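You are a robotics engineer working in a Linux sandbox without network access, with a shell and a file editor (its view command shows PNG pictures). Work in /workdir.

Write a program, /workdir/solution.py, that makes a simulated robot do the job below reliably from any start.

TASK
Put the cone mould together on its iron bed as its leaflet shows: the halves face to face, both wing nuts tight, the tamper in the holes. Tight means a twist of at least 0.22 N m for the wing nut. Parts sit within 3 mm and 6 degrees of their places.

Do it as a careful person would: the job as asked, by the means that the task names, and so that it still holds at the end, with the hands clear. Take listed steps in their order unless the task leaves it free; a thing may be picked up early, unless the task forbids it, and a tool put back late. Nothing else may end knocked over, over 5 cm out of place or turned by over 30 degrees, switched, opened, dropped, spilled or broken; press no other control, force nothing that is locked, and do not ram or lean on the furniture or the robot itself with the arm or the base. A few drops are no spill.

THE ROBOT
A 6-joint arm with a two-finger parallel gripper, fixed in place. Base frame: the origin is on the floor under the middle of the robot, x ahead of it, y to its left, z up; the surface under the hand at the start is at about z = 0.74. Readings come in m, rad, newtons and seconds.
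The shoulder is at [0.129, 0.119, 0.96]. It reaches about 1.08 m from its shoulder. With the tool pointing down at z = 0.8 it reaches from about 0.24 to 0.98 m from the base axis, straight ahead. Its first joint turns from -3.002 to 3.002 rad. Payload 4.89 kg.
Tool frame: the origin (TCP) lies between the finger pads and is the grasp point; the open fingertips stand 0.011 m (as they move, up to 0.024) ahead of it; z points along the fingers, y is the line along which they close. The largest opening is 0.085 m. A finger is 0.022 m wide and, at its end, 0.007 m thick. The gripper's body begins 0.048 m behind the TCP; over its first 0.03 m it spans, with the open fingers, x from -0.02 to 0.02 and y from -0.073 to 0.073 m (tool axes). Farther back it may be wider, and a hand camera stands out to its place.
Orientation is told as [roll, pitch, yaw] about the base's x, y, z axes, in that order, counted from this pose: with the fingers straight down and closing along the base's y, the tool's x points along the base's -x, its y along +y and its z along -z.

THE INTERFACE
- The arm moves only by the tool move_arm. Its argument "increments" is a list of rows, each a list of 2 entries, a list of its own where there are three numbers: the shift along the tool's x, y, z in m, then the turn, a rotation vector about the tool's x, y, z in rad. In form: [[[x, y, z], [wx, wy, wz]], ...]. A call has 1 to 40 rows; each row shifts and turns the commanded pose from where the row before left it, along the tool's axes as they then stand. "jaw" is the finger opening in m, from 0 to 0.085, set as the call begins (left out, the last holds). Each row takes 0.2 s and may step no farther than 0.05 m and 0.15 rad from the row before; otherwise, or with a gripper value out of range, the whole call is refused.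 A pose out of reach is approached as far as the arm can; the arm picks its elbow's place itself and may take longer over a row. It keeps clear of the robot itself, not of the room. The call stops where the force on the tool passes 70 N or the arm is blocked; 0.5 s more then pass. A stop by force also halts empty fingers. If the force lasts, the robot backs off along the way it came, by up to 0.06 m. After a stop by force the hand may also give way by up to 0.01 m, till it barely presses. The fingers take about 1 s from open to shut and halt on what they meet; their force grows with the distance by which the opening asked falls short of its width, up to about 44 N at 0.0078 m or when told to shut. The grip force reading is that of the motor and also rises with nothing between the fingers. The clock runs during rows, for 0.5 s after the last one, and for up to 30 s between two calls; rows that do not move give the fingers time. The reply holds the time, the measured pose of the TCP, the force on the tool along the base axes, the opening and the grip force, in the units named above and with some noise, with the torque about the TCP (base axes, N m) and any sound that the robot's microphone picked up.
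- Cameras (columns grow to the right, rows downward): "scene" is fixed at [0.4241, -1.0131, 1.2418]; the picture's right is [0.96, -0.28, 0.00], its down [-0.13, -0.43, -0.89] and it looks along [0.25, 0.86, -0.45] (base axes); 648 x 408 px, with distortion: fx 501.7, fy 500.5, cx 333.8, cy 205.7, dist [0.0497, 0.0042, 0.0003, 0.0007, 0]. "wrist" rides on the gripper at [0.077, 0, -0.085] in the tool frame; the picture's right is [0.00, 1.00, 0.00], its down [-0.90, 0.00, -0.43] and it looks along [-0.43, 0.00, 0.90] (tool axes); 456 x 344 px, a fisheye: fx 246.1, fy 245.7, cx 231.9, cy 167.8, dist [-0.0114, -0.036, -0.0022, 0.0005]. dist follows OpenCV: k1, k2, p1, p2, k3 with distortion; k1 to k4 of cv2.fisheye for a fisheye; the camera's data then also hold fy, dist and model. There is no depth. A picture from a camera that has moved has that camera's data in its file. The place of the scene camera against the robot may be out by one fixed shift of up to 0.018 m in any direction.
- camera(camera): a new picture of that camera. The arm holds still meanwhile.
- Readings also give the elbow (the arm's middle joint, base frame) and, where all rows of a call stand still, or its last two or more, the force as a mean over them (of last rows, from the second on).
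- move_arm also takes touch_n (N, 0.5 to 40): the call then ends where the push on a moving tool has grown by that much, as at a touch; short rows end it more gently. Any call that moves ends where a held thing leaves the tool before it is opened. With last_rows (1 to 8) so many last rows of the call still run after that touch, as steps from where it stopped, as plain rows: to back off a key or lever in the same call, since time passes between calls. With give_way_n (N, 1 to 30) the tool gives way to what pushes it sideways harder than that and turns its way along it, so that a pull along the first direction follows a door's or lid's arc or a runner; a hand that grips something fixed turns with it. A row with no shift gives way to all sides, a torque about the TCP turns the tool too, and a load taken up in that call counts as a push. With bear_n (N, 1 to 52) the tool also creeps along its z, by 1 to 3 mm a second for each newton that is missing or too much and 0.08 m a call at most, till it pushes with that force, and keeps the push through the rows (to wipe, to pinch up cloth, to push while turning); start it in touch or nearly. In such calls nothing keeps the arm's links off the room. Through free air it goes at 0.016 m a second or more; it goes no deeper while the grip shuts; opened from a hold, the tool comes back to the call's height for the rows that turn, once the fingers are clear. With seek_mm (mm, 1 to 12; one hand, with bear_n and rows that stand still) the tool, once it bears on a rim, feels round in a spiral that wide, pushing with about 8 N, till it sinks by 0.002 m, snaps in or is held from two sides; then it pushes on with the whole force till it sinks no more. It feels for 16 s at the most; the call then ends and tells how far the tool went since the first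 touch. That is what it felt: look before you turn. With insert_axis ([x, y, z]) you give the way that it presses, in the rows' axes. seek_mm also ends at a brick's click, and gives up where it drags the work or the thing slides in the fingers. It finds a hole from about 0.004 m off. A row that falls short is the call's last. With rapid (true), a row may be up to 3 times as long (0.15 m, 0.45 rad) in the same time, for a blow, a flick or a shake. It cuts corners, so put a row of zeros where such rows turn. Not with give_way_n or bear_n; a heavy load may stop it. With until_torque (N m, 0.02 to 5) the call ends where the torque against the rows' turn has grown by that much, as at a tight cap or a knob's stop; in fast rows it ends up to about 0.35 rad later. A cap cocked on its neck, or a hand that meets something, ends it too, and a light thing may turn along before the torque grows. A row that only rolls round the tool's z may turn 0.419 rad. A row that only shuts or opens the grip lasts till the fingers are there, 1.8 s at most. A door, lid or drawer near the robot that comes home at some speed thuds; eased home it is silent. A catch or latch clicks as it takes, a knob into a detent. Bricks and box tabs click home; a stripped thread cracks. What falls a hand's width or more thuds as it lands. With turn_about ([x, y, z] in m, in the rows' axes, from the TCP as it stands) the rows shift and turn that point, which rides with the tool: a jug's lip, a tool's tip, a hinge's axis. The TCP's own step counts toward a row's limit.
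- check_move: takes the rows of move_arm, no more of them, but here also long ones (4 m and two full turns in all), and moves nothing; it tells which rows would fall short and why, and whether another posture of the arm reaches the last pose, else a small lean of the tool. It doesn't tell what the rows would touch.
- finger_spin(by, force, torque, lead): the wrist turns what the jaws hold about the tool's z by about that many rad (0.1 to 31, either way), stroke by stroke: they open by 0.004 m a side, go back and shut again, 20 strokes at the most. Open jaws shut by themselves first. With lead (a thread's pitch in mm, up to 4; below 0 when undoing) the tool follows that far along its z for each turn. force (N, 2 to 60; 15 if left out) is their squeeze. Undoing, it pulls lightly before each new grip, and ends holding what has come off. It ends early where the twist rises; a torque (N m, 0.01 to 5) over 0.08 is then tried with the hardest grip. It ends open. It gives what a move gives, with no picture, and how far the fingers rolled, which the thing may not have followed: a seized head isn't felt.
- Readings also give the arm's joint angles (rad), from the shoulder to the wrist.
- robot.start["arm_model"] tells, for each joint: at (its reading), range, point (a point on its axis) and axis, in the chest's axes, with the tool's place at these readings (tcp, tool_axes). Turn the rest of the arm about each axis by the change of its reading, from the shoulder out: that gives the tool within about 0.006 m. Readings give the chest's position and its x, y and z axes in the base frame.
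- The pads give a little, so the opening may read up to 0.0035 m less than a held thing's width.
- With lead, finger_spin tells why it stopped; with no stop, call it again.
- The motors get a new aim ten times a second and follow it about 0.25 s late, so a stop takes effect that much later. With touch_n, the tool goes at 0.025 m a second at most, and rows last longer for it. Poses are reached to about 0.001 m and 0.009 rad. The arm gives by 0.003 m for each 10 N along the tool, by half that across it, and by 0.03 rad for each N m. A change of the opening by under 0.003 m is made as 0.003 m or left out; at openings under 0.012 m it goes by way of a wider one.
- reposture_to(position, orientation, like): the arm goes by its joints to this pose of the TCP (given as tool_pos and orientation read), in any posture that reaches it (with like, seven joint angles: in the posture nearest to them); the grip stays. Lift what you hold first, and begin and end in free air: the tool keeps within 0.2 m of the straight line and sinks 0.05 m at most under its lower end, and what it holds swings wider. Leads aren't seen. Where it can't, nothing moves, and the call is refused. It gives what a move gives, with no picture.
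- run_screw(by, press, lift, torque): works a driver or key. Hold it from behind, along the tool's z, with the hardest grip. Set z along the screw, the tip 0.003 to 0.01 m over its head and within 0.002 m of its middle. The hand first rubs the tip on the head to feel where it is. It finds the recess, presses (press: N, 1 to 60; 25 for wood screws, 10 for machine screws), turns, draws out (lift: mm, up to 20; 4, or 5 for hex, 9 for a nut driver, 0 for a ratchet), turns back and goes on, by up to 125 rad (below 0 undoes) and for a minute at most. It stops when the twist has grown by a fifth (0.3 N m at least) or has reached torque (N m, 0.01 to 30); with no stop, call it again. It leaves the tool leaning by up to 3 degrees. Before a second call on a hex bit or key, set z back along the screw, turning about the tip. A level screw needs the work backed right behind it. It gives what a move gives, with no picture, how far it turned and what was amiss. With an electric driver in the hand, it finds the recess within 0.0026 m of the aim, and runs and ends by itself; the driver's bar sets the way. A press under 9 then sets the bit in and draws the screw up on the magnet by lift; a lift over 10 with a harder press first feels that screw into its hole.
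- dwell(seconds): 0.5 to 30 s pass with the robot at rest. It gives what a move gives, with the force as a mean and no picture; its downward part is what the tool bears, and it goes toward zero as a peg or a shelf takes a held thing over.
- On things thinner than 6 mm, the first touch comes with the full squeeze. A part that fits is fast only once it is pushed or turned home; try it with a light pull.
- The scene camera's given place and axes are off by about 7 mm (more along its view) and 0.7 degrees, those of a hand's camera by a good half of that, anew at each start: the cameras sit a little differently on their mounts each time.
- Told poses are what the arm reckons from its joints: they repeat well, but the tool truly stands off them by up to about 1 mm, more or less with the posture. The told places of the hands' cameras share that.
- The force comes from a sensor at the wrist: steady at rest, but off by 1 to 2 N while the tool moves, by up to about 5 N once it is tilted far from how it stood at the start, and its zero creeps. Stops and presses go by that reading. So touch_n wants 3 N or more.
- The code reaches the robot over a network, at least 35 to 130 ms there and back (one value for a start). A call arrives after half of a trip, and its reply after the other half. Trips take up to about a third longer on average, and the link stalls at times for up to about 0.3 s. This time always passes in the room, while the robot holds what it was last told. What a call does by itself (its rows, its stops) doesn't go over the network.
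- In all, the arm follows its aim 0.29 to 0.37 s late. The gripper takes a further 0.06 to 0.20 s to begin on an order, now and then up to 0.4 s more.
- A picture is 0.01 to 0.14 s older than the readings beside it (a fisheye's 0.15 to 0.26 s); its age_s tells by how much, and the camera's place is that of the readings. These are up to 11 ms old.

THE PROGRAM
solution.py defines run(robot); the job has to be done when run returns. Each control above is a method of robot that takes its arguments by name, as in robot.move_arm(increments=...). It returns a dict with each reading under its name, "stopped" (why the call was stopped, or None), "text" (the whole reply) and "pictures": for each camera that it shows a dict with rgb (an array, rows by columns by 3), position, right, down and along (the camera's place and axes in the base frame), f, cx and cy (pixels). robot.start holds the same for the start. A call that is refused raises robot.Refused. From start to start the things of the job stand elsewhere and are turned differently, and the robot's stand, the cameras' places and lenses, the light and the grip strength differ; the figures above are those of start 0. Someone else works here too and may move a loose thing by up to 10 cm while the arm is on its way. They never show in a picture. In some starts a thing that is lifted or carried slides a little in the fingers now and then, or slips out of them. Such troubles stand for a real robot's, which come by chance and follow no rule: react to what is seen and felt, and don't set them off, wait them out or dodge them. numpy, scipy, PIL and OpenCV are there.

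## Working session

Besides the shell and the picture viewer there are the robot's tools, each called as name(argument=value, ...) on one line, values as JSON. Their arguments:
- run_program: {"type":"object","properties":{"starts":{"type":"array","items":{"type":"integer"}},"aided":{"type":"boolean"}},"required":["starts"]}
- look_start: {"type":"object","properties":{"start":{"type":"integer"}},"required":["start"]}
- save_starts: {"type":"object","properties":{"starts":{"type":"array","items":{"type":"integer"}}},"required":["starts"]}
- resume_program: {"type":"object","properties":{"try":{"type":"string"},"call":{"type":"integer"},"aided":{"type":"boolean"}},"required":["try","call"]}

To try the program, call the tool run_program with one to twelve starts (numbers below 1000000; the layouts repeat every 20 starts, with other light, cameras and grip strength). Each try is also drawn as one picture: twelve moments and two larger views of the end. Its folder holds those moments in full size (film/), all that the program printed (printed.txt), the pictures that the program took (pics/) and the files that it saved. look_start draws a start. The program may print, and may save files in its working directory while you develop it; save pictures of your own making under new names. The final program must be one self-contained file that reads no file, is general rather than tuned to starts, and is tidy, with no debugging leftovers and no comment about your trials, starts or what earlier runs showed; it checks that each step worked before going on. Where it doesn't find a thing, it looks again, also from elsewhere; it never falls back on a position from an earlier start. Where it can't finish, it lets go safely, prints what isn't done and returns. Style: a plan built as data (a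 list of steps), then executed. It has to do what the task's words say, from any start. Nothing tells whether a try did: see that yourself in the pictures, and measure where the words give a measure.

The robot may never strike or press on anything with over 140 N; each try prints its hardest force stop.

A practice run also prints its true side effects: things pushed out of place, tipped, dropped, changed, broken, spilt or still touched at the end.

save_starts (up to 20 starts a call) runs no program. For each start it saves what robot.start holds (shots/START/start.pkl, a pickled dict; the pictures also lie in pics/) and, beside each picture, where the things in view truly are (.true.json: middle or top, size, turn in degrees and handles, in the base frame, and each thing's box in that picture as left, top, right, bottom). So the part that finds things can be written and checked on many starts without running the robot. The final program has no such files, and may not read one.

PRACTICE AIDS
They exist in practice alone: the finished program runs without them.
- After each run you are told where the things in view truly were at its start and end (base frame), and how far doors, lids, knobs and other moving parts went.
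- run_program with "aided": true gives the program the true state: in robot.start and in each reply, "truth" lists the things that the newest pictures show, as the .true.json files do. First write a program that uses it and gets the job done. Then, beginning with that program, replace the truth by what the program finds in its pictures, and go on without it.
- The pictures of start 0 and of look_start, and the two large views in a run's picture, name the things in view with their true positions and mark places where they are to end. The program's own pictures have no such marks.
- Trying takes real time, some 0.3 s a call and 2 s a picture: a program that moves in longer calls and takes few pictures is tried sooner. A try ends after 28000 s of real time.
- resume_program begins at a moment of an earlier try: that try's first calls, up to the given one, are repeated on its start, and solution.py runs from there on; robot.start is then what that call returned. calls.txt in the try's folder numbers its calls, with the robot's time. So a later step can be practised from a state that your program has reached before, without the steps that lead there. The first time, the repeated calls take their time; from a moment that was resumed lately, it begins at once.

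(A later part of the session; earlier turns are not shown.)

```bash
cd /workdir; cat src/g_world.py src/h_plan.py
```

```text
# ------------------------------------------------------------------ what stands where

BED, REST, LEAFLET = bed_shape(), rest_shape(), leaflet_shape()
BOARD = np.array([(x, 0.12 * up - 0.005, 0.265 * up) for x in np.linspace(-0.21, 0.21, 29) for up in np.linspace(0, 1, 20)])
LEDGES = np.array([POCKET_FLOOR, BED_TOP, REST_TOP, MOULD_TOP, PLATE_TOP]) * MM


class Mishap(Exception):
    """Something did not go as meant. The job recovers from it and tries the step again."""


@dataclass(eq=False)
class Part(Body):
    """A part of the mould. views: those that show it where it is now; seated: it is at its place."""
    kind: Kind = None
    views: list = field(default_factory=list)
    lost: bool = True
    seated: bool = False

    def put(self, pose, slack=FLAT, views=()):
        self.pose, self.anchor, self.slack, self.views, self.lost = pose, pose, slack, list(views), False


class World:
    """The things on the table as the cameras have found them, and the hand's ways among them."""

    def __init__(self, hand):
        self.hand, self.bed, self.rest, self.leaflets = hand, None, None, []
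        self.parts = [Part(kind.shape, np.eye(4), kind=kind) for kind in (HALF, HALF, CLAMP, CLAMP, PLATE, TAMPER, NUT, NUT)]
        self.strays, self.floor, self.floor_room = np.zeros((0, 3)), None, None

    def bodies(self, *but):
        known = [self.bed, self.rest, *self.leaflets, *(part for part in self.parts if not part.lost)]
        return [body for body in known if body is not None and body not in but]

    def loose(self, *but):
        return [part for part in self.parts if not (part.lost or part.seated or part in but)]

    def space(self, *but):
        boards = [carry(leaflet.pose, BOARD) for leaflet in self.leaflets]
        return Space(self.hand.arm, np.vstack([self.strays, *boards, *(body.cloud for body in self.bodies(*but))]))

    def travel(self, pose, opening=None, load=None):
        """Goes to the pose by a clear way: with the jaws set to the opening, or with a load in them."""
        hand, options = self.hand, {} if opening is None else {"jaw": float(opening)}
        way = self.space().route(hand.pose, pose, max(opening or 0, hand.opening), load)
        if way is None:
            raise Mishap("there is no clear way")
        if not hand.move(*way, still=2, **options) or apart(hand.pose, pose)[0] > 5 * MM:
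            raise Mishap(f"the arm stopped on its way ({hand.reply['stopped']})")

    def regard(self, target, distance, azimuths):
        """Views of the target along each azimuth, counted from the arm's own line to it."""
        views = []
        for azimuth in azimuths:
            space = self.space()
            pose = space.vantage(target, distance, heading(target - self.hand.arm.points[0]) + azimuth)
            if pose is not None and space.route(self.hand.pose, pose, WIDEST) is not None:
                self.travel(pose, WIDEST)
                views.append(self.hand.look())
        return views

    def find_bed(self):
        """Looks where the scene camera suggests, then all round the robot. Gives the views that show the bed."""
        scene = Hull([View(self.hand.robot.camera(camera="scene")["pictures"]["scene"])],
                     shift(z=TABLE_Z), (-0.4, -1.1), (1.2, 1.2, 0.04), 0.008)
        hints = [pose[:3, 3] for _, pose in Search(scene, BED, []).guesses([UPRIGHT])[:1]]
        hints += [self.hand.arm.points[0] * [1, 1, 0] + [0.68 * np.cos(a), 0.68 * np.sin(a), TABLE_Z]
                  for a in (0.8, 0.3, -0.2, -0.7, 1.3, -1.2)]
        for hint in hints:
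            views = self.regard(hint, 0.41, (0, 0.9, -0.9))
            guesses = views and Search(Hull(views, shift(*hint), (-0.3, -0.3), (0.3, 0.3, 0.05), 0.006), BED, []).guesses([UPRIGHT])
            if guesses:
                bed = Body(BED, guesses[0][1], FLAT)
                refine({bed: views}, [], (4, 3, 2, 1.5, 1), self.hand.mount)
                fit = Fit(bed, views, [])
                log("bed", fit.edges, fit.colour, bed.pose) #DEV
                if fit.good and fit.edges > 0.4:
                    self.bed = bed
                    return views
                self.hand.mount[:] = np.eye(4)
        raise Mishap("the iron bed was not found")

    def find_leaflets(self, views):
        hull = Hull(views, self.bed.pose, (-0.8, -0.4), (0.8, 0.4, 0.016), 0.008)
        while len(self.leaflets) < 3:
            fit = Search(hull, LEAFLET, self.bodies()).find([UPRIGHT], False, 1)
            if fit is None or fit.edges < 0.5:
                break
            self.leaflets.append(fit.body)

    def calibrate(self, views):
        """Fits the bed, and the camera's place on the hand, to close views from all sides. Gives those views."""
        close = self.regard(self.bed.pose[:3, 3] + 0.02 * Z, 0.25, (-1.57, -0.5, 0.5, 1.57))
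        views, mount = views + close, self.hand.mount
        pads = Body(pads_shape(views[0].opening), np.eye(4), np.full(6, 1e-5))
        in_hand = [View(view.picture, np.eye(4), view.opening, mount) for view in views[:4]]
        refine({self.bed: views}, [], (5, 4, 3, 2), mount)
        found = refine({self.bed: views, pads: in_hand}, [], (4, 3, 2, 1.5, 1, 1, 0.7, 0.7), mount)
        log("calibrated", [a / b for a, b in found.values()], self.bed.pose, difference(mount, np.eye(4)) * 1000) #DEV
        return close

    def survey(self):
        """Finds the bed, the leaflet, the rest, the parts and whatever else stands near."""
        views = self.find_bed()
        self.find_leaflets(views)
        if not self.leaflets:
            views += self.regard(self.bed.pose[:3, 3], 0.45, (0.45, -0.45, 1.5, -1.5))
            self.find_leaflets(views)
        views += self.calibrate(views)
        if carry(inverse(self.bed.pose), self.hand.arm.points[0])[1] > 0:
            self.bed = Body(BED, self.bed.pose @ HALF_TURN, FLAT)
        for x, y, azimuth in ((-0.22, 0, 0.8), (-0.17, -0.14, 0), (0, -0.15, -0.6), (0.17, -0.13, 0), (0.2, 0.04, -0.8)):
            views += self.regard(carry(self.bed.pose, [x, y, 0]), 0.25, [azimuth])
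        self.find_leaflets(views)
        hull = Hull(views, self.bed.pose, (-0.4, -0.32), (0.4, 0.32, 0.07), 0.004)
        fit = Search(hull, REST, self.bodies()).find([UPRIGHT], False)
        self.rest = fit and fit.body
        self.search(hull)
        self.chart(views)
        self.find_lost()

    def chart(self, views):
        """Notes the things that are not of the job, and how much free table there is round each spot."""
        hull = Hull(views, self.bed.pose, (-0.42, -0.33), (0.42, 0.33, 0.2), 0.006)
        points = hull.points.reshape(*hull.size, 3)
        known = cKDTree(np.vstack([body.cloud for body in self.bodies()])[:, :2])
        strays = hull.strays(self.bodies()) & (known.query(points[..., :1, :2])[0] > 0.015)
        self.strays = points[strays & ~ndimage.binary_erosion(strays) & (points[..., 2] > TABLE_Z + 0.008)]
        room = ndimage.distance_transform_edt(np.pad((hull.top > 0) & ~strays[..., 0], 1))[1:-1, 1:-1] * hull.step
        self.floor, self.floor_room = points[::2, ::2, 0, :2].reshape(-1, 2), room[::2, ::2].ravel()

    def search(self, hull, heights=(0.0,)):
        """Looks in the hull for each lost part, lying at any of the heights."""
        for part in self.parts:
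            if part.lost:
                stances = [shift(z=height) @ stance for height in heights for stance in part.kind.stances + part.kind.propped]
                fit = Search(hull, part.shape, self.bodies()).find(stances)
                log("search", part.kind.name, fit and (fit.edges, fit.colour, fit.body.slack is FLAT, fit.body.pose)) #DEV
                if fit:
                    part.put(fit.body.pose, fit.body.slack, hull.views)

    def find_lost(self):
        """Looks for the lost parts where they were last, and then all over the table."""
        for part in self.parts:
            if part.lost and part.pose[2, 3] > 0:
                spot = shift(*part.middle[:2], TABLE_Z)
                views = self.regard(spot[:3, 3], 0.23, (-1.0, 0, 1.0))
                if views:
                    self.notice(views)
                    hull = Hull(views, spot, (-0.2, -0.2), (0.2, 0.2, 0.12), 0.004)
                    self.search(hull)
                    self.search(hull, LEDGES)
        for azimuths in ((0.3, -1.2), (-0.3, 1.2)):
            if any(part.lost for part in self.parts):
                views = [view for y in (-0.17, 0.07) for x in (-0.22, 0, 0.2)
                         for view in self.regard(carry(self.bed.pose, [x, y, 0]), 0.24, azimuths)]
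                self.notice(views)
                hull = Hull(views, self.bed.pose, (-0.4, -0.32), (0.4, 0.32, 0.12), 0.004)
                self.search(hull)
                self.search(hull, LEDGES)
                self.chart(views)

    def notice(self, views):
        """Marks the loose parts as lost that should show in the views, and don't."""
        for part in self.loose():
            right, shown = sum(view.agreement(part, self.bodies()) for view in views)
            if shown > 25 and right < 0.25 * shown:
                log("vanished", part.kind.name, right, shown) #DEV
                part.lost = True

    def track(self, part, view):
        """Brings the part's pose up to date with a close view, unless it has been moved."""
        others, spot = self.bodies(part), shift(*part.middle[:2], TABLE_Z)
        here = Fit(Body(part.shape, part.pose, FLAT), [view], others, 2 * MM)
        hull = Hull([view], spot, (-0.14, -0.14), (0.14, 0.14, 0.07), 0.004)
        rival = Search(hull, part.shape, others).find([inverse(spot) @ part.pose], False, 1)
        log("track", part.kind.name, here.edges, here.colour, here.merit, difference(here.body.pose, part.pose) * 1000, rival and (rival.merit, np.linalg.norm(rival.body.middle - here.body.middle) * 1000)) #DEV
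        elsewhere = rival and rival.merit > 1.3 * max(here.merit, 0) + 5
        part.lost = not here.good or bool(elsewhere)
        self.notice([view])
        if part.lost:
            raise Mishap(f"the {part.kind.name} is not where it was")
        part.views.append(view)
        if part.slack is FLAT:
            part.pose = here.body.pose
        else:
            refine({part: best_views(part.views, part.middle, 4, others)}, others)

    def spots(self, part):
        """Roomy places on the table for the part, the best first."""
        points = np.vstack([self.space(part).points, carry(self.bed.pose, BED.cloud * [1.25, 1.6, 1])])[:, :2]
        room = np.minimum(self.floor_room, cKDTree(points).query(self.floor)[0]) - part.shape.radius
        reach = np.linalg.norm(self.floor - self.hand.arm.points[0][:2], axis=1)
        merit = (np.minimum(room, 0.05) - 0.1 * np.linalg.norm(self.floor - part.middle[:2], axis=1)
                 - 0.3 * np.maximum(np.abs(reach - 0.58) - 0.08, 0))
        spots = []
        for index in np.argsort(-merit):
            if len(spots) < 8 and room[index] > -0.3 * part.shape.radius and self.floor_room[index] > part.shape.radius:
                if all(np.linalg.norm(self.floor[index] - spot) > 0.04 for spot in spots):
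                    spots.append(self.floor[index])
        return spots


# ------------------------------------------------------------------ choosing grips

TIPPED_ON_REST = shift(0, -0.009, REST_TOP * MM) @ turn(X, np.radians(35)) @ shift(y=0.009)


@dataclass(eq=False)
class Hold:
    """A grip that has room on a part at some pose. reach: where the tool goes for it, in the part's frame."""
    grip: Grip
    reach: np.ndarray
    pose: np.ndarray
    opening: float
    cost: float


@dataclass(eq=False)
class Move:
    """A part is taken by one hold and let go at the other. If that is not its place, it comes to lie at result."""
    part: Part
    take: Hold
    give: Hold
    cost: float
    result: np.ndarray = None


@dataclass(eq=False)
class Berth:
    """A way to set a part down, on the table or in a fixed frame: its pose when let go and afterwards,
    the grips that put it there and those that lead on from there."""
    release: np.ndarray
    result: np.ndarray
    puts: list
    frame: np.ndarray = None
    onward: list = None


def workable(grip, pose):
    """Whether, on a part at this pose, the grip comes from above and clears the table."""
    tool, hand = pose @ grip.pose, hand_shape(round(grip.width / MM))
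    return (tool[2, 2] < -0.55 and hand.lowest(tool, FINGERS) > TABLE_Z - 0.2 * MM
            and hand.lowest(tool, BULK) > TABLE_Z + 3 * MM)


def standoff(tool, share=1.0):
    """The pose back along the tool from which the hand comes in, with its tips above all loose parts."""
    return tool @ shift(z=-share * max(0.025, (TABLE_Z + 0.055 - carry(tool, 0.02 * Z)[2]) / -tool[2, 2]))


def cheapest(options):
    return sorted(filter(None, options), key=lambda option: option.cost)


class Planner:
    """Chooses a part's next move: to its place if one grip serves both ends, or else to where it can be held better."""

    def __init__(self, world, part, *ignored):
        self.world, self.part, self.kind = world, part, part.kind
        self.space = world.space(part, *ignored)
        self.loose = Space(None, np.vstack([np.zeros((0, 3))] + [other.cloud for other in world.loose(part, *ignored)]))

    def space_at(self, pose):
        near = np.linalg.norm((self.space.points - pose[:3, 3])[:, :2], axis=1) < 0.25
        near |= self.space.points[:, 2] > TABLE_Z + 0.1
        return Space(self.space.arm, np.vstack([self.space.points[near], carry(pose, self.part.shape.cloud)]))

    @staticmethod
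    def hold(space, grip, reach, pose, cost=0.0):
        tool = pose @ reach
        gap, opening = max(((space.gap(tool, grip.width + spare), grip.width + spare) for spare in (7 * MM, 11 * MM, 18 * MM)),
                           key=lambda option: option[0] - 0.05 * option[1])
        for share in (0.2, 0.5, 1):
            gap = min(gap, space.gap(standoff(tool, share), opening)) if gap > 1.5 * MM else 0.0
        if gap <= 1.5 * MM:
            return None
        return Hold(grip, reach, pose, opening, cost + grip.cost + space.arm.strain(tool) + 4 * MM / gap)

    def holds(self, grips_, pose):
        """Those of the grips that have room on the part at the pose, the best first."""
        space = self.space_at(pose)
        return cheapest(self.hold(space, grip, grip.pose, pose) for grip in grips_ if workable(grip, pose))

    def skewed(self):
        """Holds that meet the part at a slant; it swings into line as the jaws close."""
        pose, space = self.part.pose, self.space_at(self.part.pose)
        slants = itertools.product((0, 0.25, -0.25, 0.5, -0.5), (0, 0.15, -0.15, 0.3, -0.3, 0.5, -0.5))
        for grip, (twist, lean) in itertools.product(self.kind.grips, list(slants)):
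            pads = shift(z=tip_depth(grip.width) - 4 * MM)
            tool = pose @ grip.pose @ pads @ turn(Z, twist) @ turn(X, lean) @ inverse(pads)
            if tool[2, 2] < -0.85:
                sunk = TABLE_Z + 0.5 * MM - hand_shape(round(grip.width / MM)).lowest(tool, FINGERS)
                tool = shift(z=max(0.0, sunk)) @ tool
                x, y, z = carry(inverse(tool @ pads), self.part.cloud).T
                between = y[(np.abs(x) < 0.01) & (z < 2 * MM) & (np.abs(y) < grip.width / 2 + 6 * MM)]
                if min(between.max(initial=0), -between.min(initial=0)) > grip.width / 2 - 1.5 * MM:
                    yield self.hold(space, grip, inverse(pose) @ tool, pose, 60 * self.part.shape.radius * abs(twist) + 4 * abs(lean))

    def takes(self, skew=False):
        if self.loose.gap_round(self.part.shape, shift(z=5 * MM) @ self.part.pose) < -2 * MM:
            return []
        return cheapest(self.skewed()) if skew else self.holds(self.kind.grips, self.part.pose)

    def gives(self, places, hover):
        """The fine holds on the part at any of the places, to which it comes straight down from so far above."""
        fine = [grip for grip in self.kind.grips if grip.fine]
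        return [hold for place in places if self.loose.gap_round(self.part.shape, place) > 3 * MM
                for twin in self.kind.twins for hold in self.holds(fine, place @ twin)
                if self.space.gap(shift(z=hover + 0.008) @ hold.pose @ hold.reach, hold.grip.width) > 2 * MM]

    def choose(self, gives=None, skew=False):
        """The next move toward one of the holds at the part's place; with none, a move aside. None if there is none."""
        takes = self.takes(skew)
        direct = cheapest(Move(self.part, take, give, take.cost + give.cost)
                          for take in takes for give in gives or () if take.grip is give.grip and not skew)
        if direct or not takes or gives == []:
            return direct[0] if direct else None
        spots = self.world.spots(self.part)
        for berths in self.berths([give.grip for give in gives] if gives else [g for g in self.kind.grips if g.fine]):
            moves = []
            for spot in spots:
                moves = cheapest(moves + [move for berth in berths for move in self.stagings(takes, spot, berth)])
                if moves and (spot is not spots[0] or moves[0].cost < takes[0].cost + 13):
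                    break
            if moves:
                return moves[0]
        return None

    def berths(self, wanted):
        """Ways to set the part down, grouped by the number of moves then left."""
        table, all_grips = shift(z=TABLE_Z), self.kind.grips
        poses = [stance @ twin for stance in self.kind.stances for twin in self.kind.twins]
        left = [Berth(pose, pose, [grip for grip in all_grips if workable(grip, table @ pose)]) for pose in poses]
        if self.kind is TAMPER and self.world.rest is not None:
            for frame, twin in itertools.product((self.world.rest.pose, self.world.rest.pose @ HALF_TURN), self.kind.twins):
                puts = [hold.grip for hold in self.holds(all_grips, frame @ TIPPED_ON_REST @ twin) if not hold.grip.fine]
                left.append(Berth(TIPPED_ON_REST @ twin, shift(z=REST_TOP * MM) @ twin, puts, frame))
        for _ in range(3):
            for berth in left:
                berth.onward = [grip for grip in all_grips if grip in wanted and workable(grip, table @ berth.result)]
            berths, left = [berth for berth in left if berth.onward], [berth for berth in left if not berth.onward]
            yield berths
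            wanted = {grip for berth in berths for grip in berth.puts}

    def stagings(self, takes, spot, berth):
        """Moves that set the part down in this way, on the rest or at the spot."""
        frames, space = [berth.frame], self.loose
        if berth.frame is None:
            centred = shift(*-carry(berth.result, self.part.shape.middle)[:2])
            frames, space = [shift(*spot, TABLE_Z) @ turn(Z, yaw) @ centred for yaw in np.arange(8) * np.pi / 4], self.space
        takes = [take for take in takes if take.grip in berth.puts][:6]
        onward = cheapest(berth.onward)[:8]
        for frame in frames if takes else ():
            if space.gap_round(self.part.shape, frame @ berth.release) > 8 * MM:
                gives = self.holds(dict.fromkeys(take.grip for take in takes), frame @ berth.release)
                for after in self.holds(onward, frame @ berth.result)[:1] if gives else ():
                    yield from (Move(self.part, take, give, 10 + take.cost + give.cost + after.cost, frame @ berth.result)
                                for take in takes for give in gives if take.grip is give.grip)


def next_move(world, parts, places=None, hover=0.0):
    """The best move of one of the parts toward the places (with none: aside), or of a part that is in the way."""
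    def gives(planner):
        return None if places is None else planner.gives(places, hover)

    planners = [Planner(world, part) for part in parts]
    for skew in (False, True):
        for move in cheapest(planner.choose(gives(planner), skew) for planner in planners):
            return move
        for part in parts:
            for other in sorted(world.loose(part), key=lambda other: np.linalg.norm(other.middle - part.middle))[:4]:
                own, freed = Planner(world, part), Planner(world, part, other)
                if len(freed.takes(skew)) > len(own.takes(skew)) or len(gives(freed) or ()) > len(gives(own) or ()):
                    move = Planner(world, other).choose(None, skew)
                    if move:
                        return move
    raise Mishap("no grip reaches the part" if parts else "the part was not found")
```

```bash
cd /workdir; cat src/i_job.py src/k_job.py src/z_run.py dev/devhead.py dev/devtail.py dev/ed.py dev/lib.py
```

```text
# ------------------------------------------------------------------ picking and placing

IN_HAND = np.array([0.01, 1e-5, 0.01, 1e-4, 0.3, 1e-4])


class Mover:
    """Carries parts about, and watches that they stay in the fingers."""

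    def __init__(self, world):
        self.world, self.hand = world, world.hand
        self.move = self.load = self.seen = self.origin = None

    def take(self, move):
        hand, part, hold = self.hand, move.part, move.take
        self.world.travel(standoff(part.pose @ hold.reach), hold.opening)
        self.world.track(part, hand.look())
        tool = part.pose @ hold.reach
        hand.move(standoff(tool, 0.9))
        part.lost = True
        if not hand.move(tool, stride=0.005, touch_n=7):
            raise Mishap(f"the fingers met something beside the {part.kind.name}")
        hand.move(tool, still=1)
        self.origin = hand.pose
        hand.jaws(0, 1)
        log("shut", hand.opening * 1000, hold.grip.width * 1000, hand.reply["grasp_force"], difference(hand.pose, tool) * 1000, hand.force) #DEV
        if not -5 * MM < hand.opening - hold.grip.width < 3 * MM:
            hand.jaws(hold.opening)
            raise Mishap(f"the {part.kind.name} is not between the pads as it should be")
        slip = difference(inverse(hand.pose) @ part.pose @ hold.grip.pose, np.eye(4)) * (IN_HAND > 0.001)
        self.move, self.load = move, Body(part.shape, nudged(np.eye(4), slip) @ inverse(hold.grip.pose))
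        self.seen = self.sight(self.load.pose).body.pose
        self.lift()

    def sight(self, pose, reach=0.0):
        """The load fitted to a new picture, in the tool's frame."""
        view = self.hand.look()
        fit = Fit(Body(self.load.shape, pose, IN_HAND), [View(view.picture, np.eye(4), view.opening, view.mount)], [], reach)
        log("sight", fit.edges, fit.colour, difference(fit.body.pose, pose)[[0, 2, 4]] * 1000, "w", self.hand.opening * 1000) #DEV
        return fit

    def holding(self):
        return self.load is not None and self.hand.opening > self.move.take.grip.width - 6 * MM

    def lift(self):
        """Raises the load straight up till it is free of what it stood on."""
        space, pose = self.world.space(), self.hand.pose @ self.load.pose
        rise = next((rise for rise in np.arange(0.015, 0.075, 0.005)
                     if space.gap_round(self.load.shape, shift(z=rise) @ pose) > 1.5 * MM), 0.02)
        self.hand.move(shift(z=rise) @ self.hand.pose, stride=0.008, still=1)

    def bring(self, pose, hover):
        """Carries the load over the pose. Gives the tool's pose that puts it there, however it has slid."""
        self.world.travel(shift(z=hover + 0.008) @ pose @ inverse(self.load.pose), load=self.load)
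        if not self.holding():
            raise Mishap(f"the {self.move.part.kind.name} has slipped out of the fingers")
        seen = self.sight(self.seen, 3 * MM).body.pose
        slide = seen @ inverse(self.seen)
        if np.linalg.norm(carry(slide @ self.load.pose, self.load.shape.cloud) - self.load.cloud, axis=1).mean() > 1.2 * MM:
            log("slid", slide) #DEV
            self.load.pose, self.seen = slide @ self.load.pose, seen
        return pose @ inverse(self.load.pose)

    def lower(self, tool, push, stride=0.003):
        """Goes down to the pose and a little on, till it touches. Gives how far above the pose that is."""
        self.hand.move(shift(z=-0.004) @ tool, stride=stride, touch_n=push)
        log("lowered", difference(self.hand.pose, tool) * 1000, self.hand.force, self.hand.reply["stopped"]) #DEV
        return self.hand.pose[2, 3] - tool[2, 3]

    def insert(self, tool, hover, play=2 * MM):
        """Lets the load down to its place, feeling for the way in where it lands on a rim."""
        hand = self.hand
        hand.settle(shift(z=hover) @ tool)
        log("settled", difference(hand.pose, shift(z=hover) @ tool) * 1000) #DEV
        for _ in range(3):
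            if self.lower(tool, 6) < play:
                return
            hand.rows([np.zeros(6)], bear_n=8, seek_mm=3, insert_axis=(-hand.pose[2, :3]).tolist())
            log("sought", difference(hand.pose, tool) * 1000, hand.reply["text"][-300:]) #DEV
            tool = shift(*(hand.pose - tool)[:2, 3]) @ tool
        if hand.pose[2, 3] - tool[2, 3] > play:
            raise Mishap(f"the {self.move.part.kind.name} does not go down to its place")

    def release(self, opening, pose):
        """Lets go of the part, which then lies at the pose, and draws back."""
        self.hand.jaws(opening)
        self.move.part.put(pose)
        self.move = self.load = None
        self.hand.move(standoff(self.hand.pose), stride=0.01, still=1)

    def stage(self, move):
        """Carries out a move that sets its part down for a new grip."""
        log("STAGE", move.part.kind.name, move.cost, move.part.pose @ move.take.reach, "->", move.give.pose @ move.give.reach) #DEV
        self.take(move)
        tool = self.bring(move.give.pose, 0.012)
        self.hand.move(shift(z=0.008) @ tool, stride=0.004, touch_n=6)
        if self.lower(tool, 3, 0.002) > 6 * MM:
            raise Mishap(f"something lies where the {move.part.kind.name} was to be set down")
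        self.release(move.give.opening, move.result)

    def fetch(self, kind, places, hover):
        """Takes a loose part of the kind with a grip that serves at one of the places, in as many moves as that needs."""
        for _ in range(6):
            move = next_move(self.world, [part for part in self.world.loose() if part.kind is kind], places, hover)
            if move.result is None:
                log("FETCH", kind.name, move.cost, move.part.pose @ move.take.reach, "->", move.give.pose @ move.give.reach) #DEV
                self.take(move)
                return move
            self.stage(move)
        raise Mishap(f"no grip takes the {kind.name} to its place")

    def let_go(self):
        """Puts back what is held, and draws the hand out of whatever it is in."""
        if self.load is not None:
            self.move.part.pose = self.hand.pose @ self.load.pose
        if self.holding():
            self.lift()
            self.world.travel(shift(z=0.02) @ self.origin, load=self.load)
            self.lower(self.origin, 4)
            self.release(self.move.take.opening, self.hand.pose @ self.load.pose)
        else:
            self.move = self.load = None
            self.hand.move(standoff(self.hand.pose), stride=0.01, still=1)


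# ------------------------------------------------------------------ the job

@dataclass(frozen=True, eq=False)
class Place:
    """Where a part belongs, in the bed's frame. It is let down from hover above, and let go at entry if that is given."""
    kind: Kind
    pose: np.ndarray
    hover: float
    entry: np.ndarray = None


PLAY = shift(x=-0.7 * MM)
FAR_HALF = Place(HALF, shift(z=POCKET_FLOOR * MM), 0.009, PLAY @ shift(z=POCKET_FLOOR * MM))
NEAR_HALF = Place(HALF, HALF_TURN @ FAR_HALF.pose, 0.009, PLAY @ HALF_TURN @ shift(0, 0.0195, BED_TOP * MM))
RIGHT_CLAMP = Place(CLAMP, shift(STUD_X * MM, 0, BED_TOP * MM), 0.066)
LEFT_CLAMP = Place(CLAMP, HALF_TURN @ RIGHT_CLAMP.pose, 0.066)
ON_STUDS = Place(PLATE, shift(z=MOULD_TOP * MM), 0.026)
IN_HOLES = Place(TAMPER, shift(z=PLATE_TOP * MM), 0.038)
BOTH_HALVES = grips((0, 0, 30), Y, Z, 32, 6, [0]) + grips((0, 0, 30), Y, Z, 32, 3, (15, -15))


class Job:
    """The steps of the plan. Each checks its own result, and may be begun again after a mishap."""

    def __init__(self, robot):
        self.hand = Hand(robot)
        self.world = World(self.hand)
        self.mover = Mover(self.world)
        self.seated = {}

    def survey(self):
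        self.world.survey()

    def lay_out(self):
        """Moves nuts away that the growing mould would hem in, and brings the tamper to where its bar can be gripped."""
        world = self.world
        for part in world.loose():
            if part.kind is NUT and BED.distance(carry(inverse(world.bed.pose), part.cloud)).min() < 0.03:
                self.mover.stage(next_move(world, [part]))
        for part in world.loose():
            for _ in range(4 if part.kind is TAMPER else 0):
                if not any(hold.grip.fine for hold in Planner(world, part).takes()):
                    self.mover.stage(next_move(world, [part]))

    def confirm(self, place, pose, views):
        """Checks in the views that the place's part is at the pose; if it is not, it counts as lost."""
        part = self.seated[place]
        fit = Fit(Body(part.shape, part.pose, FREE, part.pose), views, self.world.bodies(part), 2 * MM)
        log("confirm", part.kind.name, fit.edges, fit.colour, difference(inverse(self.world.bed.pose) @ fit.body.pose, inverse(self.world.bed.pose) @ part.pose) * 1000) #DEV
        off, askew = np.linalg.norm(fit.body.middle - part.middle), apart(fit.body.pose, part.pose)[1]
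        if not fit.good or off > 2.8 * MM or askew > 0.09:
            part.lost, part.seated = True, False
            del self.seated[place]
            raise Mishap(f"the {part.kind.name} does not sit at its place")

    def fit(self, place):
        """Puts a part of the place's kind there."""
        mover, bed = self.mover, self.world.bed.pose
        pose = bed @ (place.pose if place.entry is None else place.entry)
        move = mover.fetch(place.kind, [pose], place.hover)
        mover.insert(mover.bring(move.give.pose, place.hover), place.hover)
        mover.release(move.give.opening, move.give.pose)
        self.seated[place], move.part.seated = move.part, True
        self.confirm(place, pose, self.world.regard(move.part.middle, 0.2, (-0.5, 0.5)))

    def pinch_halves(self, opening):
        """Brings the open fingers down on either side of both halves."""
        space = self.world.space()
        tools = [self.world.bed.pose @ grip.pose for grip in BOTH_HALVES]
        tools = [tool for tool in tools if min(space.gap(pose, opening) for pose in (tool, tool @ shift(z=-0.05))) > MM]
        if not tools:
            raise Mishap("the fingers have no room round the halves")
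        tool = min(tools, key=self.hand.arm.strain)
        self.world.travel(tool @ shift(z=-0.05), opening)
        if not self.hand.move(tool, stride=0.005, touch_n=7):
            raise Mishap("the fingers met something beside the halves")
        self.hand.settle(tool)

    def close_halves(self):
        """Sweeps the near half off the rim and against the far one."""
        hand = self.hand
        self.pinch_halves(0.081)
        for opening in (0.066, 0.056, 0.046, 0.038, 0, 0.042, 0):
            hand.jaws(opening)
        width = hand.opening
        log("halves", width * 1000) #DEV
        hand.jaws(0.044)
        hand.move(hand.pose @ shift(z=-0.05), stride=0.01)
        for place in (FAR_HALF, NEAR_HALF):
            self.seated[place].put(self.world.bed.pose @ PLAY @ place.pose)
        views = self.world.regard(self.seated[FAR_HALF].middle, 0.2, (-0.5, 0.5))
        for place in (NEAR_HALF, FAR_HALF):
            self.confirm(place, None, views)

    def shove_halves(self):
        """Slides both halves up to the right clamp, which makes room for the left one."""
        hand = self.hand
        self.pinch_halves(0.044)
        hand.jaws(0)
        start = hand.pose
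        hand.move(shift(*0.008 * self.world.bed.pose[:3, 0]) @ hand.pose, stride=0.001, touch_n=22)
        log("shoved", carry(inverse(self.world.bed.pose), hand.pose[:3, 3]) * 1000, carry(inverse(self.world.bed.pose), start[:3, 3]) * 1000, hand.force, hand.reply["stopped"]) #DEV
        hand.jaws(0.044)
        hand.move(hand.pose @ shift(z=-0.05), stride=0.01)
        for place in (FAR_HALF, NEAR_HALF):
            self.seated[place].put(self.world.bed.pose @ inverse(PLAY) @ place.pose)

    def recover(self):
        self.mover.let_go()
        if self.world.floor is not None:
            self.world.find_lost()


PLAN = [
    ("find the bed and the parts", Job.survey),
    ("lay the nuts and the tamper ready", Job.lay_out),
    ("stand the first half in the bed", Job.fit, FAR_HALF),
    ("stand the second half before it", Job.fit, NEAR_HALF),
    ("close the halves face to face", Job.close_halves),
    ("put on the first end clamp", Job.fit, RIGHT_CLAMP),
    ("slide the halves up to it", Job.shove_halves),
    ("put on the second end clamp", Job.fit, LEFT_CLAMP),
    ("put on the filling plate", Job.fit, ON_STUDS),
]


def run(robot):
    job = Job(robot)
    for index, (words, action, *details) in enumerate(PLAN):
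        if index < FIRST[0]: job = restore(job); continue #DEV
        log("==", index, words, "t", job.hand.reply["time"]); store(job, index) #DEV
        for _ in range(3):
            try:
                action(job, *details)
                break
            except Mishap as mishap:
                print(f"While trying to {words}: {mishap}.")
                log("MISHAP", mishap) #DEV
                job.recover()
        else:
            print("Not done: " + "; ".join(step[0] for step in PLAN[index:]) + ".")
            return
    store(job, len(PLAN)) #DEV
    print("The mould is put together.")


def log(*items):
    def text(item):
        if isinstance(item, np.ndarray) and item.shape == (4, 4):
            return "(%s|%s)" % (" ".join("%.1f" % v for v in item[:3, 3] * 1000), " ".join("%.1f" % v for v in np.degrees(Rotation.from_matrix(item[:3, :3]).as_euler("xyz"))))
        if isinstance(item, (list, tuple, np.ndarray)):
            return "[" + " ".join(map(text, item)) + "]"
        return "%.2f" % item if isinstance(item, (float, np.floating)) else str(item)
    LINES.append(" ".join(map(text, items)))
    if LOUD: print(LINES[-1], flush=True)
    else: open("log.txt", "a").write("%d %s\n" % (COUNT[0], LINES[-1]))


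LINES, LOUD, COUNT = [], False, [0]
FIRST, STATE = [0], [None]
import pickle, base64, zlib, traceback, time as _time


def pack(job):
    W = job.world
    index = lambda p: W.parts.index(p)
    names = {id(v): k for k, v in globals().items() if isinstance(v, Place)}
    return dict(mount=job.hand.mount, bed=W.bed and W.bed.pose, rest=W.rest and W.rest.pose, leaflets=[l.pose for l in W.leaflets],
                strays=np.float32(W.strays), floor=W.floor if W.floor is None else np.float32(W.floor), room=W.floor_room if W.floor is None else np.float32(W.floor_room),
                parts=[(p.pose, p.lost, p.seated) for p in W.parts], seated={names[id(k)]: index(p) for k, p in job.seated.items()},
                extra=getattr(job, "extra", None))


def store(job, index):
    if not LOUD: pickle.dump((COUNT[0], pack(job)), open("state%d.pkl" % index, "wb"))


def restore(job):
    S = pickle.loads(zlib.decompress(base64.b85decode(STATE[0]))); W = job.world
    job.hand.mount[:] = S["mount"]; W.bed = Body(BED, S["bed"], FLAT); W.rest = Body(REST, S["rest"], FLAT); W.leaflets = [Body(LEAFLET, T, FLAT) for T in S["leaflets"]]
    W.strays, W.floor, W.floor_room = np.float64(S["strays"]), np.float64(S["floor"]), np.float64(S["room"])
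    for p, (T, lost, seated) in zip(W.parts, S["parts"]): p.put(T); p.lost, p.seated = lost, seated
    job.seated = {globals()[k]: W.parts[i] for k, i in S["seated"].items()}
    return job


class Recorder:
    def __init__(self, robot):
        self.robot, self.start, self.Refused, self.calls = robot, robot.start, robot.Refused, []

    def __getattr__(self, name):
        def call(**args):
            reply = getattr(self.robot, name)(**args); COUNT[0] += 1
            kept = dict(reply); kept["pictures"] = {k: dict(p, rgb=cv2.imencode(".png", p["rgb"])[1]) for k, p in reply.get("pictures", {}).items()} if name == "camera" else {}
            self.calls.append((name, args, kept))
            if reply.get("stopped") and not args.get("touch_n") and not args.get("until_torque"): log("STOP", name, reply["stopped"])
            for line in reply.get("text", "").split("\n"):
                if "hear" in line or "sound" in line or "short" in line: log("TEXT", line[:200])
            return reply
        return call


class Replay:
    def __init__(self, path):
        self.start, self.calls = pickle.load(open(path, "rb")); self.at = 0; self.Refused = ValueError

    def __getattr__(self, name):
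        def call(**args):
            was, _, reply = self.calls[self.at]; self.at += 1; COUNT[0] = self.at
            assert was == name, (self.at, was, name)
            return dict(reply, pictures={k: dict(p, rgb=cv2.imdecode(p["rgb"], -1)) for k, p in reply["pictures"].items()})
        return call


_run = run


def run(robot):
    rec = Recorder(robot); t0 = _time.process_time()
    try:
        _run(rec)
    except Exception:
        print(traceback.format_exc()[-900:])
    finally:
        print("calls", COUNT[0], "cpu %.0f" % (_time.process_time() - t0))
        pickle.dump((rec.start, rec.calls), open("rec.pkl", "wb"))
def sub(f,a,b,n=1):
    f='/workdir/src/'+f if '/' not in f else f
    s=open(f).read(); assert a in s,(f,a); open(f,'w').write(s.replace(a,b) if n==0 else s.replace(a,b,n))
def cut(f,a,b,new):
    f='/workdir/src/'+f if '/' not in f else f
    s=open(f).read(); i=s.index(a); j=len(s) if b is None else s.index(b,i+1); open(f,'w').write(s[:i]+new+s[j:])
import sys,glob,os; sys.path.insert(0,'/workdir/dev')
os.environ['OPENBLAS_NUM_THREADS']='1'
from mont import *
import cam,warnings; warnings.filterwarnings('ignore')
for f in sorted(glob.glob('/workdir/src/[a-z]_*.py'))+['/workdir/dev/devhead.py']: exec(compile(open(f).read(),f,'exec'))
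LOUD=True
np.set_printoptions(precision=3,suppress=True,linewidth=170)
def show(T): return f"{(T[:3,3]*1000).round(1)} {np.degrees(Rotation.from_matrix(T[:3,:3]).as_euler('xyz')).round(1)}"
def label(im,t): im=np.ascontiguousarray(im); cv2.putText(im,str(t),(4,16),0,.55,(255,255,0),1,cv2.LINE_AA); return im
```

```bash
cd /workdir; cat src/c_vision.py src/c_wsearch.py
```

```text
# ------------------------------------------------------------------ pictures and model fitting

MOUNT_SLACK = np.array([0.004, 0.004, 0.004, 0.007, 0.007, 0.007])
FLAT = np.array([0.02, 0.02, 1e-5, 1e-5, 1e-5, 0.5])
FREE = np.array([0.02, 0.02, 0.005, 0.2, 0.2, 0.5])

# log(red / green), log(blue / green) and log(green), less the table's; then the spread of each
PALETTE = np.array([
    [(0.00, 0.00, -0.10), (0.035, 0.035, 0.35)],
    [(0.92, -0.25, -0.70), (0.17, 0.09, 0.35)],
    [(0.30, -0.63, -0.15), (0.08, 0.16, 0.40)],
    [(0.47, -0.29, -0.70), (0.07, 0.08, 0.35)],
    [(0.46, -0.50, -0.20), (0.05, 0.07, 0.30)],
    [(0.17, -0.06, -0.68), (0.04, 0.04, 0.22)],
    [(0.19, -0.10, 0.15), (0.05, 0.05, 0.35)]])


@dataclass(eq=False)
class Body:
    """A shape at a pose. It is expected at anchor, within slack (shift, then turn, in base axes)."""
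    shape: Shape
    pose: np.ndarray
    slack: np.ndarray = field(default_factory=FREE.copy)
    anchor: np.ndarray = None

    def __post_init__(self):
        self.anchor = self.pose if self.anchor is None else self.anchor

    @property
    def middle(self):
        return carry(self.pose, self.shape.middle)

    @property
    def cloud(self):
        return carry(self.pose, self.shape.cloud)


class View:
    """One picture. A wrist picture has the tool's pose, and a mount that corrects the camera's place."""

    def __init__(self, picture, tool=None, opening=None, mount=np.eye(4)):
        self.picture, self.tool, self.opening, self.mount = picture, tool, opening, mount
        self.rgb = cv2.GaussianBlur(picture["rgb"].astype(np.float32), (0, 0), 0.6)
        self.clear = np.zeros(self.rgb.shape[:2], bool)
        self.clear[3:-3, 3:-3] = True
        if tool is None:
            self.told, self.blockers = np.eye(4), []
            self.told[:3] = np.transpose([picture[key] for key in ("right", "down", "along", "position")])
        else:
            self.told, self.blockers = tool @ CAMERA, [Body(hand_shape(round(opening / MM)), tool)]
            rows, columns = np.indices(self.clear.shape)
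            self.clear &= np.hypot(columns - picture["cx"], rows - picture["cy"]) < 0.95 * picture["f"]

    def colours(self):
        """For each colour of the palette, how likely each pixel is of it. The table is the bright, blue tint."""
        logs = np.log(self.rgb + 8)
        tints = logs[..., [0, 2, 1]] - logs[..., 1:2] * np.float32([1, 1, 0])
        sample = tints[self.clear][::3]
        weights = np.clip(sample[:, 1] - sample[:, 0], 0, 0.4) ** 3 * np.exp(2 * sample[:, 2])
        counts, *bins = np.histogram2d(sample[:, 0], sample[:, 1], 100, [(-0.7, 0.3), (-0.4, 0.6)], weights=weights)
        peak = np.unravel_index(ndimage.gaussian_filter(counts, 1.5).argmax(), counts.shape)
        table = sample[np.abs(sample[:, :2] - [bins[0][peak[0]], bins[1][peak[1]]]).max(1) < 0.04]
        tints -= np.float32([*np.median(table[:, :2], 0), np.percentile(table[:, 2], 60)])
        odds = np.array([np.exp(-0.5 * np.sum(((tints - mean) / spread) ** 2, 2)) / spread.prod()
                         for mean, spread in np.float32(PALETTE)])
        return (odds / (odds.sum(0) + 2.0)).astype(np.float16)

    @property
    def pose(self):
        return self.told @ self.mount

    def lens(self, points):
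        x, y, z = np.moveaxis(points, -1, 0)
        k = self.picture["dist"]
        if self.picture["model"] == "fisheye":
            radius = np.hypot(x, y) + 1e-12
            angle = np.arctan2(radius, z)
            scale = angle * np.polyval([k[3], k[2], k[1], k[0], 1], np.minimum(angle, 1.4) ** 2) / radius
            u, v = x * scale, y * scale
        else:
            x, y = x / np.maximum(z, 1e-3), y / np.maximum(z, 1e-3)
            square = x * x + y * y
            scale = np.polyval([k[4], k[1], k[0], 1], np.minimum(square, 2.0))
            u = x * scale + 2 * k[2] * x * y + k[3] * (square + 2 * x * x)
            v = y * scale + k[2] * (square + 2 * y * y) + 2 * k[3] * x * y
        return np.stack([self.picture["cx"] + self.picture["f"] * u, self.picture["cy"] + self.picture["fy"] * v], -1)

    def project(self, points):
        return self.lens(carry(inverse(self.pose), points))

    def at(self, image, pixels):
        """The image's values at the nearest pixels."""
        height, width = image.shape[:2]
        return image[np.clip(np.rint(pixels[..., 1]), 0, height - 1).astype(int),
                     np.clip(np.rint(pixels[..., 0]), 0, width - 1).astype(int)]

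    def sees(self, points, blockers):
        seen = self.at(self.clear, self.project(points))
        for body in [*blockers, *self.blockers]:
            if seen.any():
                back = inverse(body.pose)
                seen[seen] = ~body.shape.hides(carry(back, self.pose[:3, 3]), carry(back, points[seen]))
        return seen

    def cover(self, pose, solids):
        """The pixels that solids, given by their corners, take up, with a little margin."""
        mask = np.zeros(self.clear.shape, np.uint8)
        for corners in solids:
            points = np.vstack([corners] + [(corners + np.roll(corners, by, 0)) / 2 for by in (1, len(corners) // 2)])
            cv2.fillConvexPoly(mask, cv2.convexHull(np.int32(np.rint(self.project(carry(pose, points))))), 1)
        return cv2.dilate(mask, np.ones((3, 3), np.uint8)) > 0

    def agreement(self, body, blockers):
        """How many points of the body's skin have the right colour, and how many show.

        Steel mirrors the table unless it faces up, and looks like iron in the shade."""
        shape = body.shape
        points, normals = carry(body.pose, shape.skin), shape.normals @ body.pose[:3, :3].T
        shown = np.sum(normals * unit(self.pose[:3, 3] - points), 1) > 0.3
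        shown &= (shape.colours != STEEL) | (normals[:, 2] > 0.5)
        shown[shown] = self.sees(points[shown], [body] + [b for b in blockers if b is not body])
        seen = self.at(self.colours.transpose(1, 2, 0), self.project(points[shown])).astype(float)
        seen[:, STEEL] += seen[:, IRON]
        return np.array([seen[np.arange(len(seen)), shape.colours[shown]].sum(), len(seen)])


class Trace:
    """The visible edges of a body in one view, and the steps in colour found across each."""

    def __init__(self, body, view, blockers, reach):
        self.body, self.view = body, view
        points, tangents = body.shape.edges(carry(inverse(body.pose), view.pose[:3, 3]))
        seen = view.sees(carry(body.pose, points), [body] + [b for b in blockers if b is not body])
        self.points = points[seen]
        pixels = view.project(carry(body.pose, self.points))
        along = view.project(carry(body.pose, self.points + MM * tangents[seen])) - pixels
        self.size = np.minimum(np.linalg.norm(along, axis=1) * body.shape.spacing / 2.5, 1.0)
        along = unit(along)
        self.normals = along[:, ::-1] * [1, -1]
        offsets = np.arange(-reach - 1.0, reach + 1.1, 0.5)
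        self.steps = np.zeros((len(pixels), len(offsets) - 4))
        self.strength = np.zeros_like(self.steps)
        if not len(pixels):
            return
        across = (pixels[:, None] + offsets[:, None] * self.normals[:, None]).astype(np.float32)
        profile = sum(cv2.remap(view.rgb, across + (slide * along[:, None]).astype(np.float32), None, cv2.INTER_CUBIC)
                      for slide in (-1, 0, 1)) / 3
        slope = np.linalg.norm(profile[:, 2:] - profile[:, :-2], axis=2)
        before, here, after = slope[:, :-2], slope[:, 1:-1], slope[:, 2:]
        peak = (here > before) & (here >= after) & view.at(view.clear, across[:, 2:-2])
        fine = 0.25 * (after - before) / np.maximum(2 * here - before - after, 1e-6)
        self.steps = np.sum(pixels * self.normals, 1)[:, None] + offsets[2:-2] + np.where(peak, fine, 0)
        self.strength = np.where(peak, here ** 2 / (here ** 2 + 8.0 ** 2) * (1 + here / 100), 0)

    def match(self, spread):
        """For each edge point: how far off (px) its likeliest step lies, and how much that counts."""
        pixels = self.view.project(carry(self.body.pose, self.points))
        misses = self.steps - np.sum(pixels * self.normals, 1)[:, None]
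        weights = self.strength / (1 + (misses / spread) ** 2) ** 2
        best = np.arange(len(misses)), weights.argmax(1)
        return misses[best], weights[best] * self.size

    def slopes(self):
        """How each miss changes with a nudge of the body, and with one of the camera on its mount."""
        camera = self.view.pose
        places = carry(self.body.pose, self.points)
        local = carry(inverse(camera), places)
        pixels = self.view.lens(local)
        rate = np.stack([np.sum((self.view.lens(local + 1e-6 * axis) - pixels) * self.normals, 1) / 1e-6
                         for axis in (X, Y, Z)], 1)
        outer = rate @ camera[:3, :3].T
        return (np.c_[outer, np.cross(places - self.body.pose[:3, 3], outer)],
                -np.c_[rate, np.cross(local, rate)])


def scan(body, views, others, reach):
    """Tries many nudges of about that size at once, and takes the one that lays most edge on steps in colour."""
    ranges = [np.linalg.norm(view.pose[:3, 3] - body.middle) for view in views]
    pixel = min(ranges) / views[0].picture["f"]
    traces = [Trace(body, view, others, int(3 * reach / pixel) + 3) for view in views]
    slopes = np.vstack([trace.slopes()[0] for trace in traces])
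    strength = np.vstack([np.minimum(trace.strength, 1.2) * trace.size[:, None] for trace in traces])
    scatter = np.minimum(body.slack, np.repeat([reach, reach / body.shape.radius], 3))
    random, best, width = np.random.default_rng(0), np.zeros((1, 6)), strength.shape[1]
    for share in (1, 0.5, 0.3, 0.15) if len(slopes) else ():
        lobe = -(np.arange(-8, 9) / (2 + 0.8 * share * reach / pixel)) ** 2
        table = np.exp(ndimage.grey_dilation(np.log(strength + 1e-3), structure=lobe[None]))
        nudges = np.vstack([best, best[random.integers(len(best), size=700)] + random.normal(size=(700, 6)) * scatter * share])
        cells = np.clip(np.rint(2 * nudges @ slopes.T).astype(int) + width // 2, 0, width - 1)
        best = nudges[np.argsort(-table[np.arange(len(table)), cells].sum(1))[:8]]
    body.pose = nudged(body.pose, best[0])


def refine(sightings, others=(), spreads=(2, 1.5, 1, 0.7, 0.7), mount=None):
    """Moves bodies, and the camera on its mount if that is given, till their edges lie on those in the views.

    sightings maps each body to its views. Gives for each body how much edge was found, and how much sought."""
    bodies, found = list(sightings), {}
    size = 6 * len(bodies) + 6
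    for spread in spreads:
        stiffness, pull = np.zeros((size, size)), np.zeros(size)
        stiffness[-6:, -6:] = np.diag(MOUNT_SLACK ** -2.0) * (1e12 if mount is None else 1)
        if mount is not None:
            pull[-6:] = difference(np.eye(4), mount) / MOUNT_SLACK ** 2
        for index, body in enumerate(bodies):
            own = np.arange(6 * index, 6 * index + 6)
            both = np.r_[own, size - 6:size]
            stiffness[own, own] += body.slack ** -2.0
            pull[own] += difference(body.anchor, body.pose) / body.slack ** 2
            hits = total = 0.0
            for view in sightings[body]:
                trace = Trace(body, view, others, max(2.0, 2 * spread))
                if len(trace.points):
                    misses, weights = trace.match(spread)
                    slopes = np.hstack(trace.slopes())
                    stiffness[np.ix_(both, both)] += slopes.T @ (slopes * weights[:, None])
                    pull[both] += slopes.T @ (weights * misses)
                    hits, total = hits + np.minimum(weights, trace.size).sum(), total + trace.size.sum()
            found[body] = hits, total + 5
        step = np.linalg.solve(stiffness, pull).reshape(-1, 6)
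        for body, nudge in zip(bodies, step):
            body.pose = nudged(body.pose, nudge)
        if mount is not None:
            mount[:] = mount @ nudged(np.eye(4), step[-1])
    return found


# ------------------------------------------------------------------ finding things

class Hull:
    """A box of voxels on the table, and the colours that the views see through each of them."""

    def __init__(self, views, frame, low, high, step):
        self.views, self.frame, self.step = views, frame @ shift(*low, step / 2), step
        self.size = tuple(np.ceil(np.subtract(high, [*low, 0]) / step).astype(int))
        self.points = carry(self.frame, np.indices(self.size).reshape(3, -1).T * step)
        self.pixels, self.weights = [], []
        for view in views:
            clear = view.clear.copy()
            for hand in view.blockers:
                clear &= ~view.cover(hand.pose, hand.shape.corners[:8])
            pixels = view.at(np.arange(clear.size, dtype=np.int32).reshape(clear.shape), view.project(self.points))
            ranges = np.linalg.norm(self.points - view.pose[:3, 3], axis=1)
            self.pixels.append(pixels)
            self.weights.append(np.float32(clear.ravel()[pixels] / np.clip(ranges / 0.2, 1, 2)))
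        self.total = np.maximum(sum(self.weights), min(0.5 * len(views), 1.2))
        self.table = self.share([view.colours[TABLE] for view in views])
        patches = ndimage.label(ndimage.binary_opening(self.table[..., 0] > 0.6, iterations=2))[0]
        cells = np.argwhere((patches > 0) & (np.bincount(patches.ravel())[patches] * step ** 2 > 0.002))
        self.top = np.zeros(self.size[:2], np.uint8)
        if len(cells):
            cv2.fillConvexPoly(self.top, cv2.convexHull(np.int32(cells[:, ::-1])), 1)

    def share(self, images):
        """The mean over the views of the images' values at each voxel."""
        seen = sum(weights * image.ravel()[pixels] for image, pixels, weights in zip(images, self.pixels, self.weights))
        return (seen / self.total).reshape(self.size)

    def evidence(self, colour, known):
        """Where the colour shows, apart from the known things that have it."""
        images = [view.colours[colour].copy() for view in self.views]
        for view, image in zip(self.views, images):
            shade = view.colours[IRON].copy() if colour == STEEL else None
            for body in known:
                solids, paints = body.shape.corners, body.shape.paints
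                image[view.cover(body.pose, [s for s, paint in zip(solids, paints) if paint in (colour, None)])] = 0
                if shade is not None:
                    shade[view.cover(body.pose, solids)] = 0
            image += 0 if shade is None else shade
        return self.share(images)

    def strays(self, known):
        """The voxels of unknown things that stand on the table."""
        images = [1 - view.colours[TABLE] for view in self.views]
        for view, image in zip(self.views, images):
            for body in known:
                image[view.cover(body.pose, body.shape.corners)] = 0
        solid = (self.share(images) > 0.55) & (self.table < 0.2) & (self.top[..., None] > 0)
        return ndimage.binary_opening(np.logical_and.accumulate(solid, 2), np.ones((2, 2, 1)))


class Search:
    """Looks for a shape in a hull: its colours should show just inside its skin, and not just outside."""

    YAWS = np.arange(36) * np.pi / 18

    def __init__(self, hull, shape, known):
        self.hull, self.shape, self.known = hull, shape, known
        colours, layers = np.unique(shape.colours, return_inverse=True)
        picks = np.random.default_rng(0).permutation(len(shape.skin))[:200]
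        inner, outer = ((shape.skin + depth * shape.normals)[picks] for depth in (-1.2 * MM, 3 * MM + hull.step))
        self.probes, self.layers = np.vstack([inner, outer]) - shape.middle, np.tile(layers[picks], 2)
        self.signs = np.r_[np.ones(len(picks)), -0.7 * (shape.distance(outer) > hull.step / 2)] / len(picks)
        self.margin = int(np.linalg.norm(self.probes, axis=1).max() / hull.step) + 2
        evidence = np.array([hull.evidence(colour, known) for colour in colours])
        self.promise = ndimage.maximum_filter(evidence[np.bincount(layers).argmax()], 5) * hull.top[..., None]
        rim, none = (self.margin, self.margin), (0, 0)
        self.evidence = np.pad(np.pad(evidence, [none, rim, rim, none], "edge"), [none, none, none, rim])

    def guesses(self, stances):
        """Scores and poses: the best place for each stance, at each yaw that is better than its neighbours."""
        step, strides = self.hull.step, np.array(self.evidence.strides) // self.evidence.itemsize
        guesses = []
        for stance in stances:
            layer = min(int(carry(stance, self.shape.middle)[2] / step), self.hull.size[2] - 1)
            seeds = level(np.argwhere(self.promise[..., layer] > 0.25), layer)
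            starts, round_ = (seeds + self.margin) @ strides[1:], []
            for pose in [turn(Z, yaw) @ stance for yaw in self.YAWS] if len(seeds) else ():
                offsets = np.c_[self.layers, np.rint(self.probes @ pose[:3, :3].T / step).astype(int)] @ strides
                scores = self.evidence.ravel()[starts[:, None] + offsets] @ self.signs
                x, y, _ = seeds[scores.argmax()] * step - carry(pose, self.shape.middle)
                round_.append((scores.max(), self.hull.frame @ shift(x, y, -step / 2) @ pose))
            guesses += [guess for index, guess in enumerate(round_)
                        if round_[index - 1][0] < guess[0] >= round_[(index + 1) % len(round_)][0]]
        return sorted(guesses, key=lambda guess: -guess[0])

    def climb(self, pose):
        """The best pose nearby, free to lean."""
        centred = inverse(self.hull.frame) @ pose @ shift(*self.shape.middle)
        random, spread = np.random.default_rng(0), np.repeat([5 * MM, 0.25], 3)
        for _ in range(12):
            steps = random.normal(size=(150, 6)) * spread
            turns = Rotation.from_rotvec(steps[:, 3:]).as_matrix() @ centred[:3, :3]
            places = self.probes @ turns.transpose(0, 2, 1) + centred[:3, 3] + steps[:, None, :3]
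            cells = [np.broadcast_to(self.layers, places.shape[:2]), *np.moveaxis(places / self.hull.step + self.margin, 2, 0)]
            best = steps[np.argsort(ndimage.map_coordinates(self.evidence, cells, order=1) @ self.signs)[-15:]]
            centred, spread = nudged(centred, best.mean(0)), 0.4 * spread + 0.6 * best.std(0)
        return self.hull.frame @ centred @ shift(*-self.shape.middle)

    def find(self, stances, loose=True, places=5):
        """The best fit of the shape to the pictures, if any is good."""
        fits = []
        while len(fits) < places and not any(fit.good and fit.edges > 0.52 for fit in fits):
            guesses = self.guesses(stances)
            if not guesses or guesses[0][0] < 0.08:
                break
            spot = carry(guesses[0][1], self.shape.middle)
            rivals = [pose for score, pose in guesses if score > 0.6 * guesses[0][0]
                      and np.linalg.norm((carry(pose, self.shape.middle) - spot)[:2]) < 0.03][:8]
            views, reach = best_views(self.hull.views, spot, 4, self.known), self.hull.step
            best = max(Fit(Body(self.shape, pose, FLAT), views, self.known, reach) for pose in rivals)
            if loose:
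                starts = [best.body.pose] + [self.climb(pose) for pose in rivals[:4] if best.edges < 0.62]
                leaning = max(Fit(Body(self.shape, pose, FREE), views, self.known, reach) for pose in starts)
                best = leaning if leaning.edges > 1.12 * best.edges else best
            fits.append(best)
            self.promise[np.linalg.norm((self.hull.points - spot)[:, :2], axis=1).reshape(self.hull.size) < 0.025] = 0
        return max((fit for fit in fits if fit.good), key=lambda fit: fit.edges, default=None)


def best_views(views, spot, count, blockers):
    """The views that show the spot largest."""
    def cost(view):
        return np.linalg.norm(spot - view.pose[:3, 3]) + (not view.sees(spot[None], blockers)[0])
    return sorted(views, key=cost)[:count]


class Fit:
    """A body fitted to views, with the shares of its edges and of its colour that show where they should."""

    def __init__(self, body, views, others, reach=0.0):
        self.body = body
        if reach:
            scan(body, views, others, reach)
        hits, sought = refine({body: views}, others)[body]
        right, shown = sum(view.agreement(body, others) for view in views)
        self.edges, self.colour, self.merit = hits / sought, right / (shown + 3), hits - 0.35 * sought
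        skin = carry(body.pose, body.shape.skin)
        sunk = min([skin[:, 2].min() - TABLE_Z] + [other.shape.distance(carry(inverse(other.pose), skin)).min()
                                                   for other in others if other is not body])
        self.good = self.edges > 0.3 and self.colour > 0.5 and sunk > -4 * MM

    def __lt__(self, other):
        return (self.good, self.merit) < (other.good, other.merit)
```

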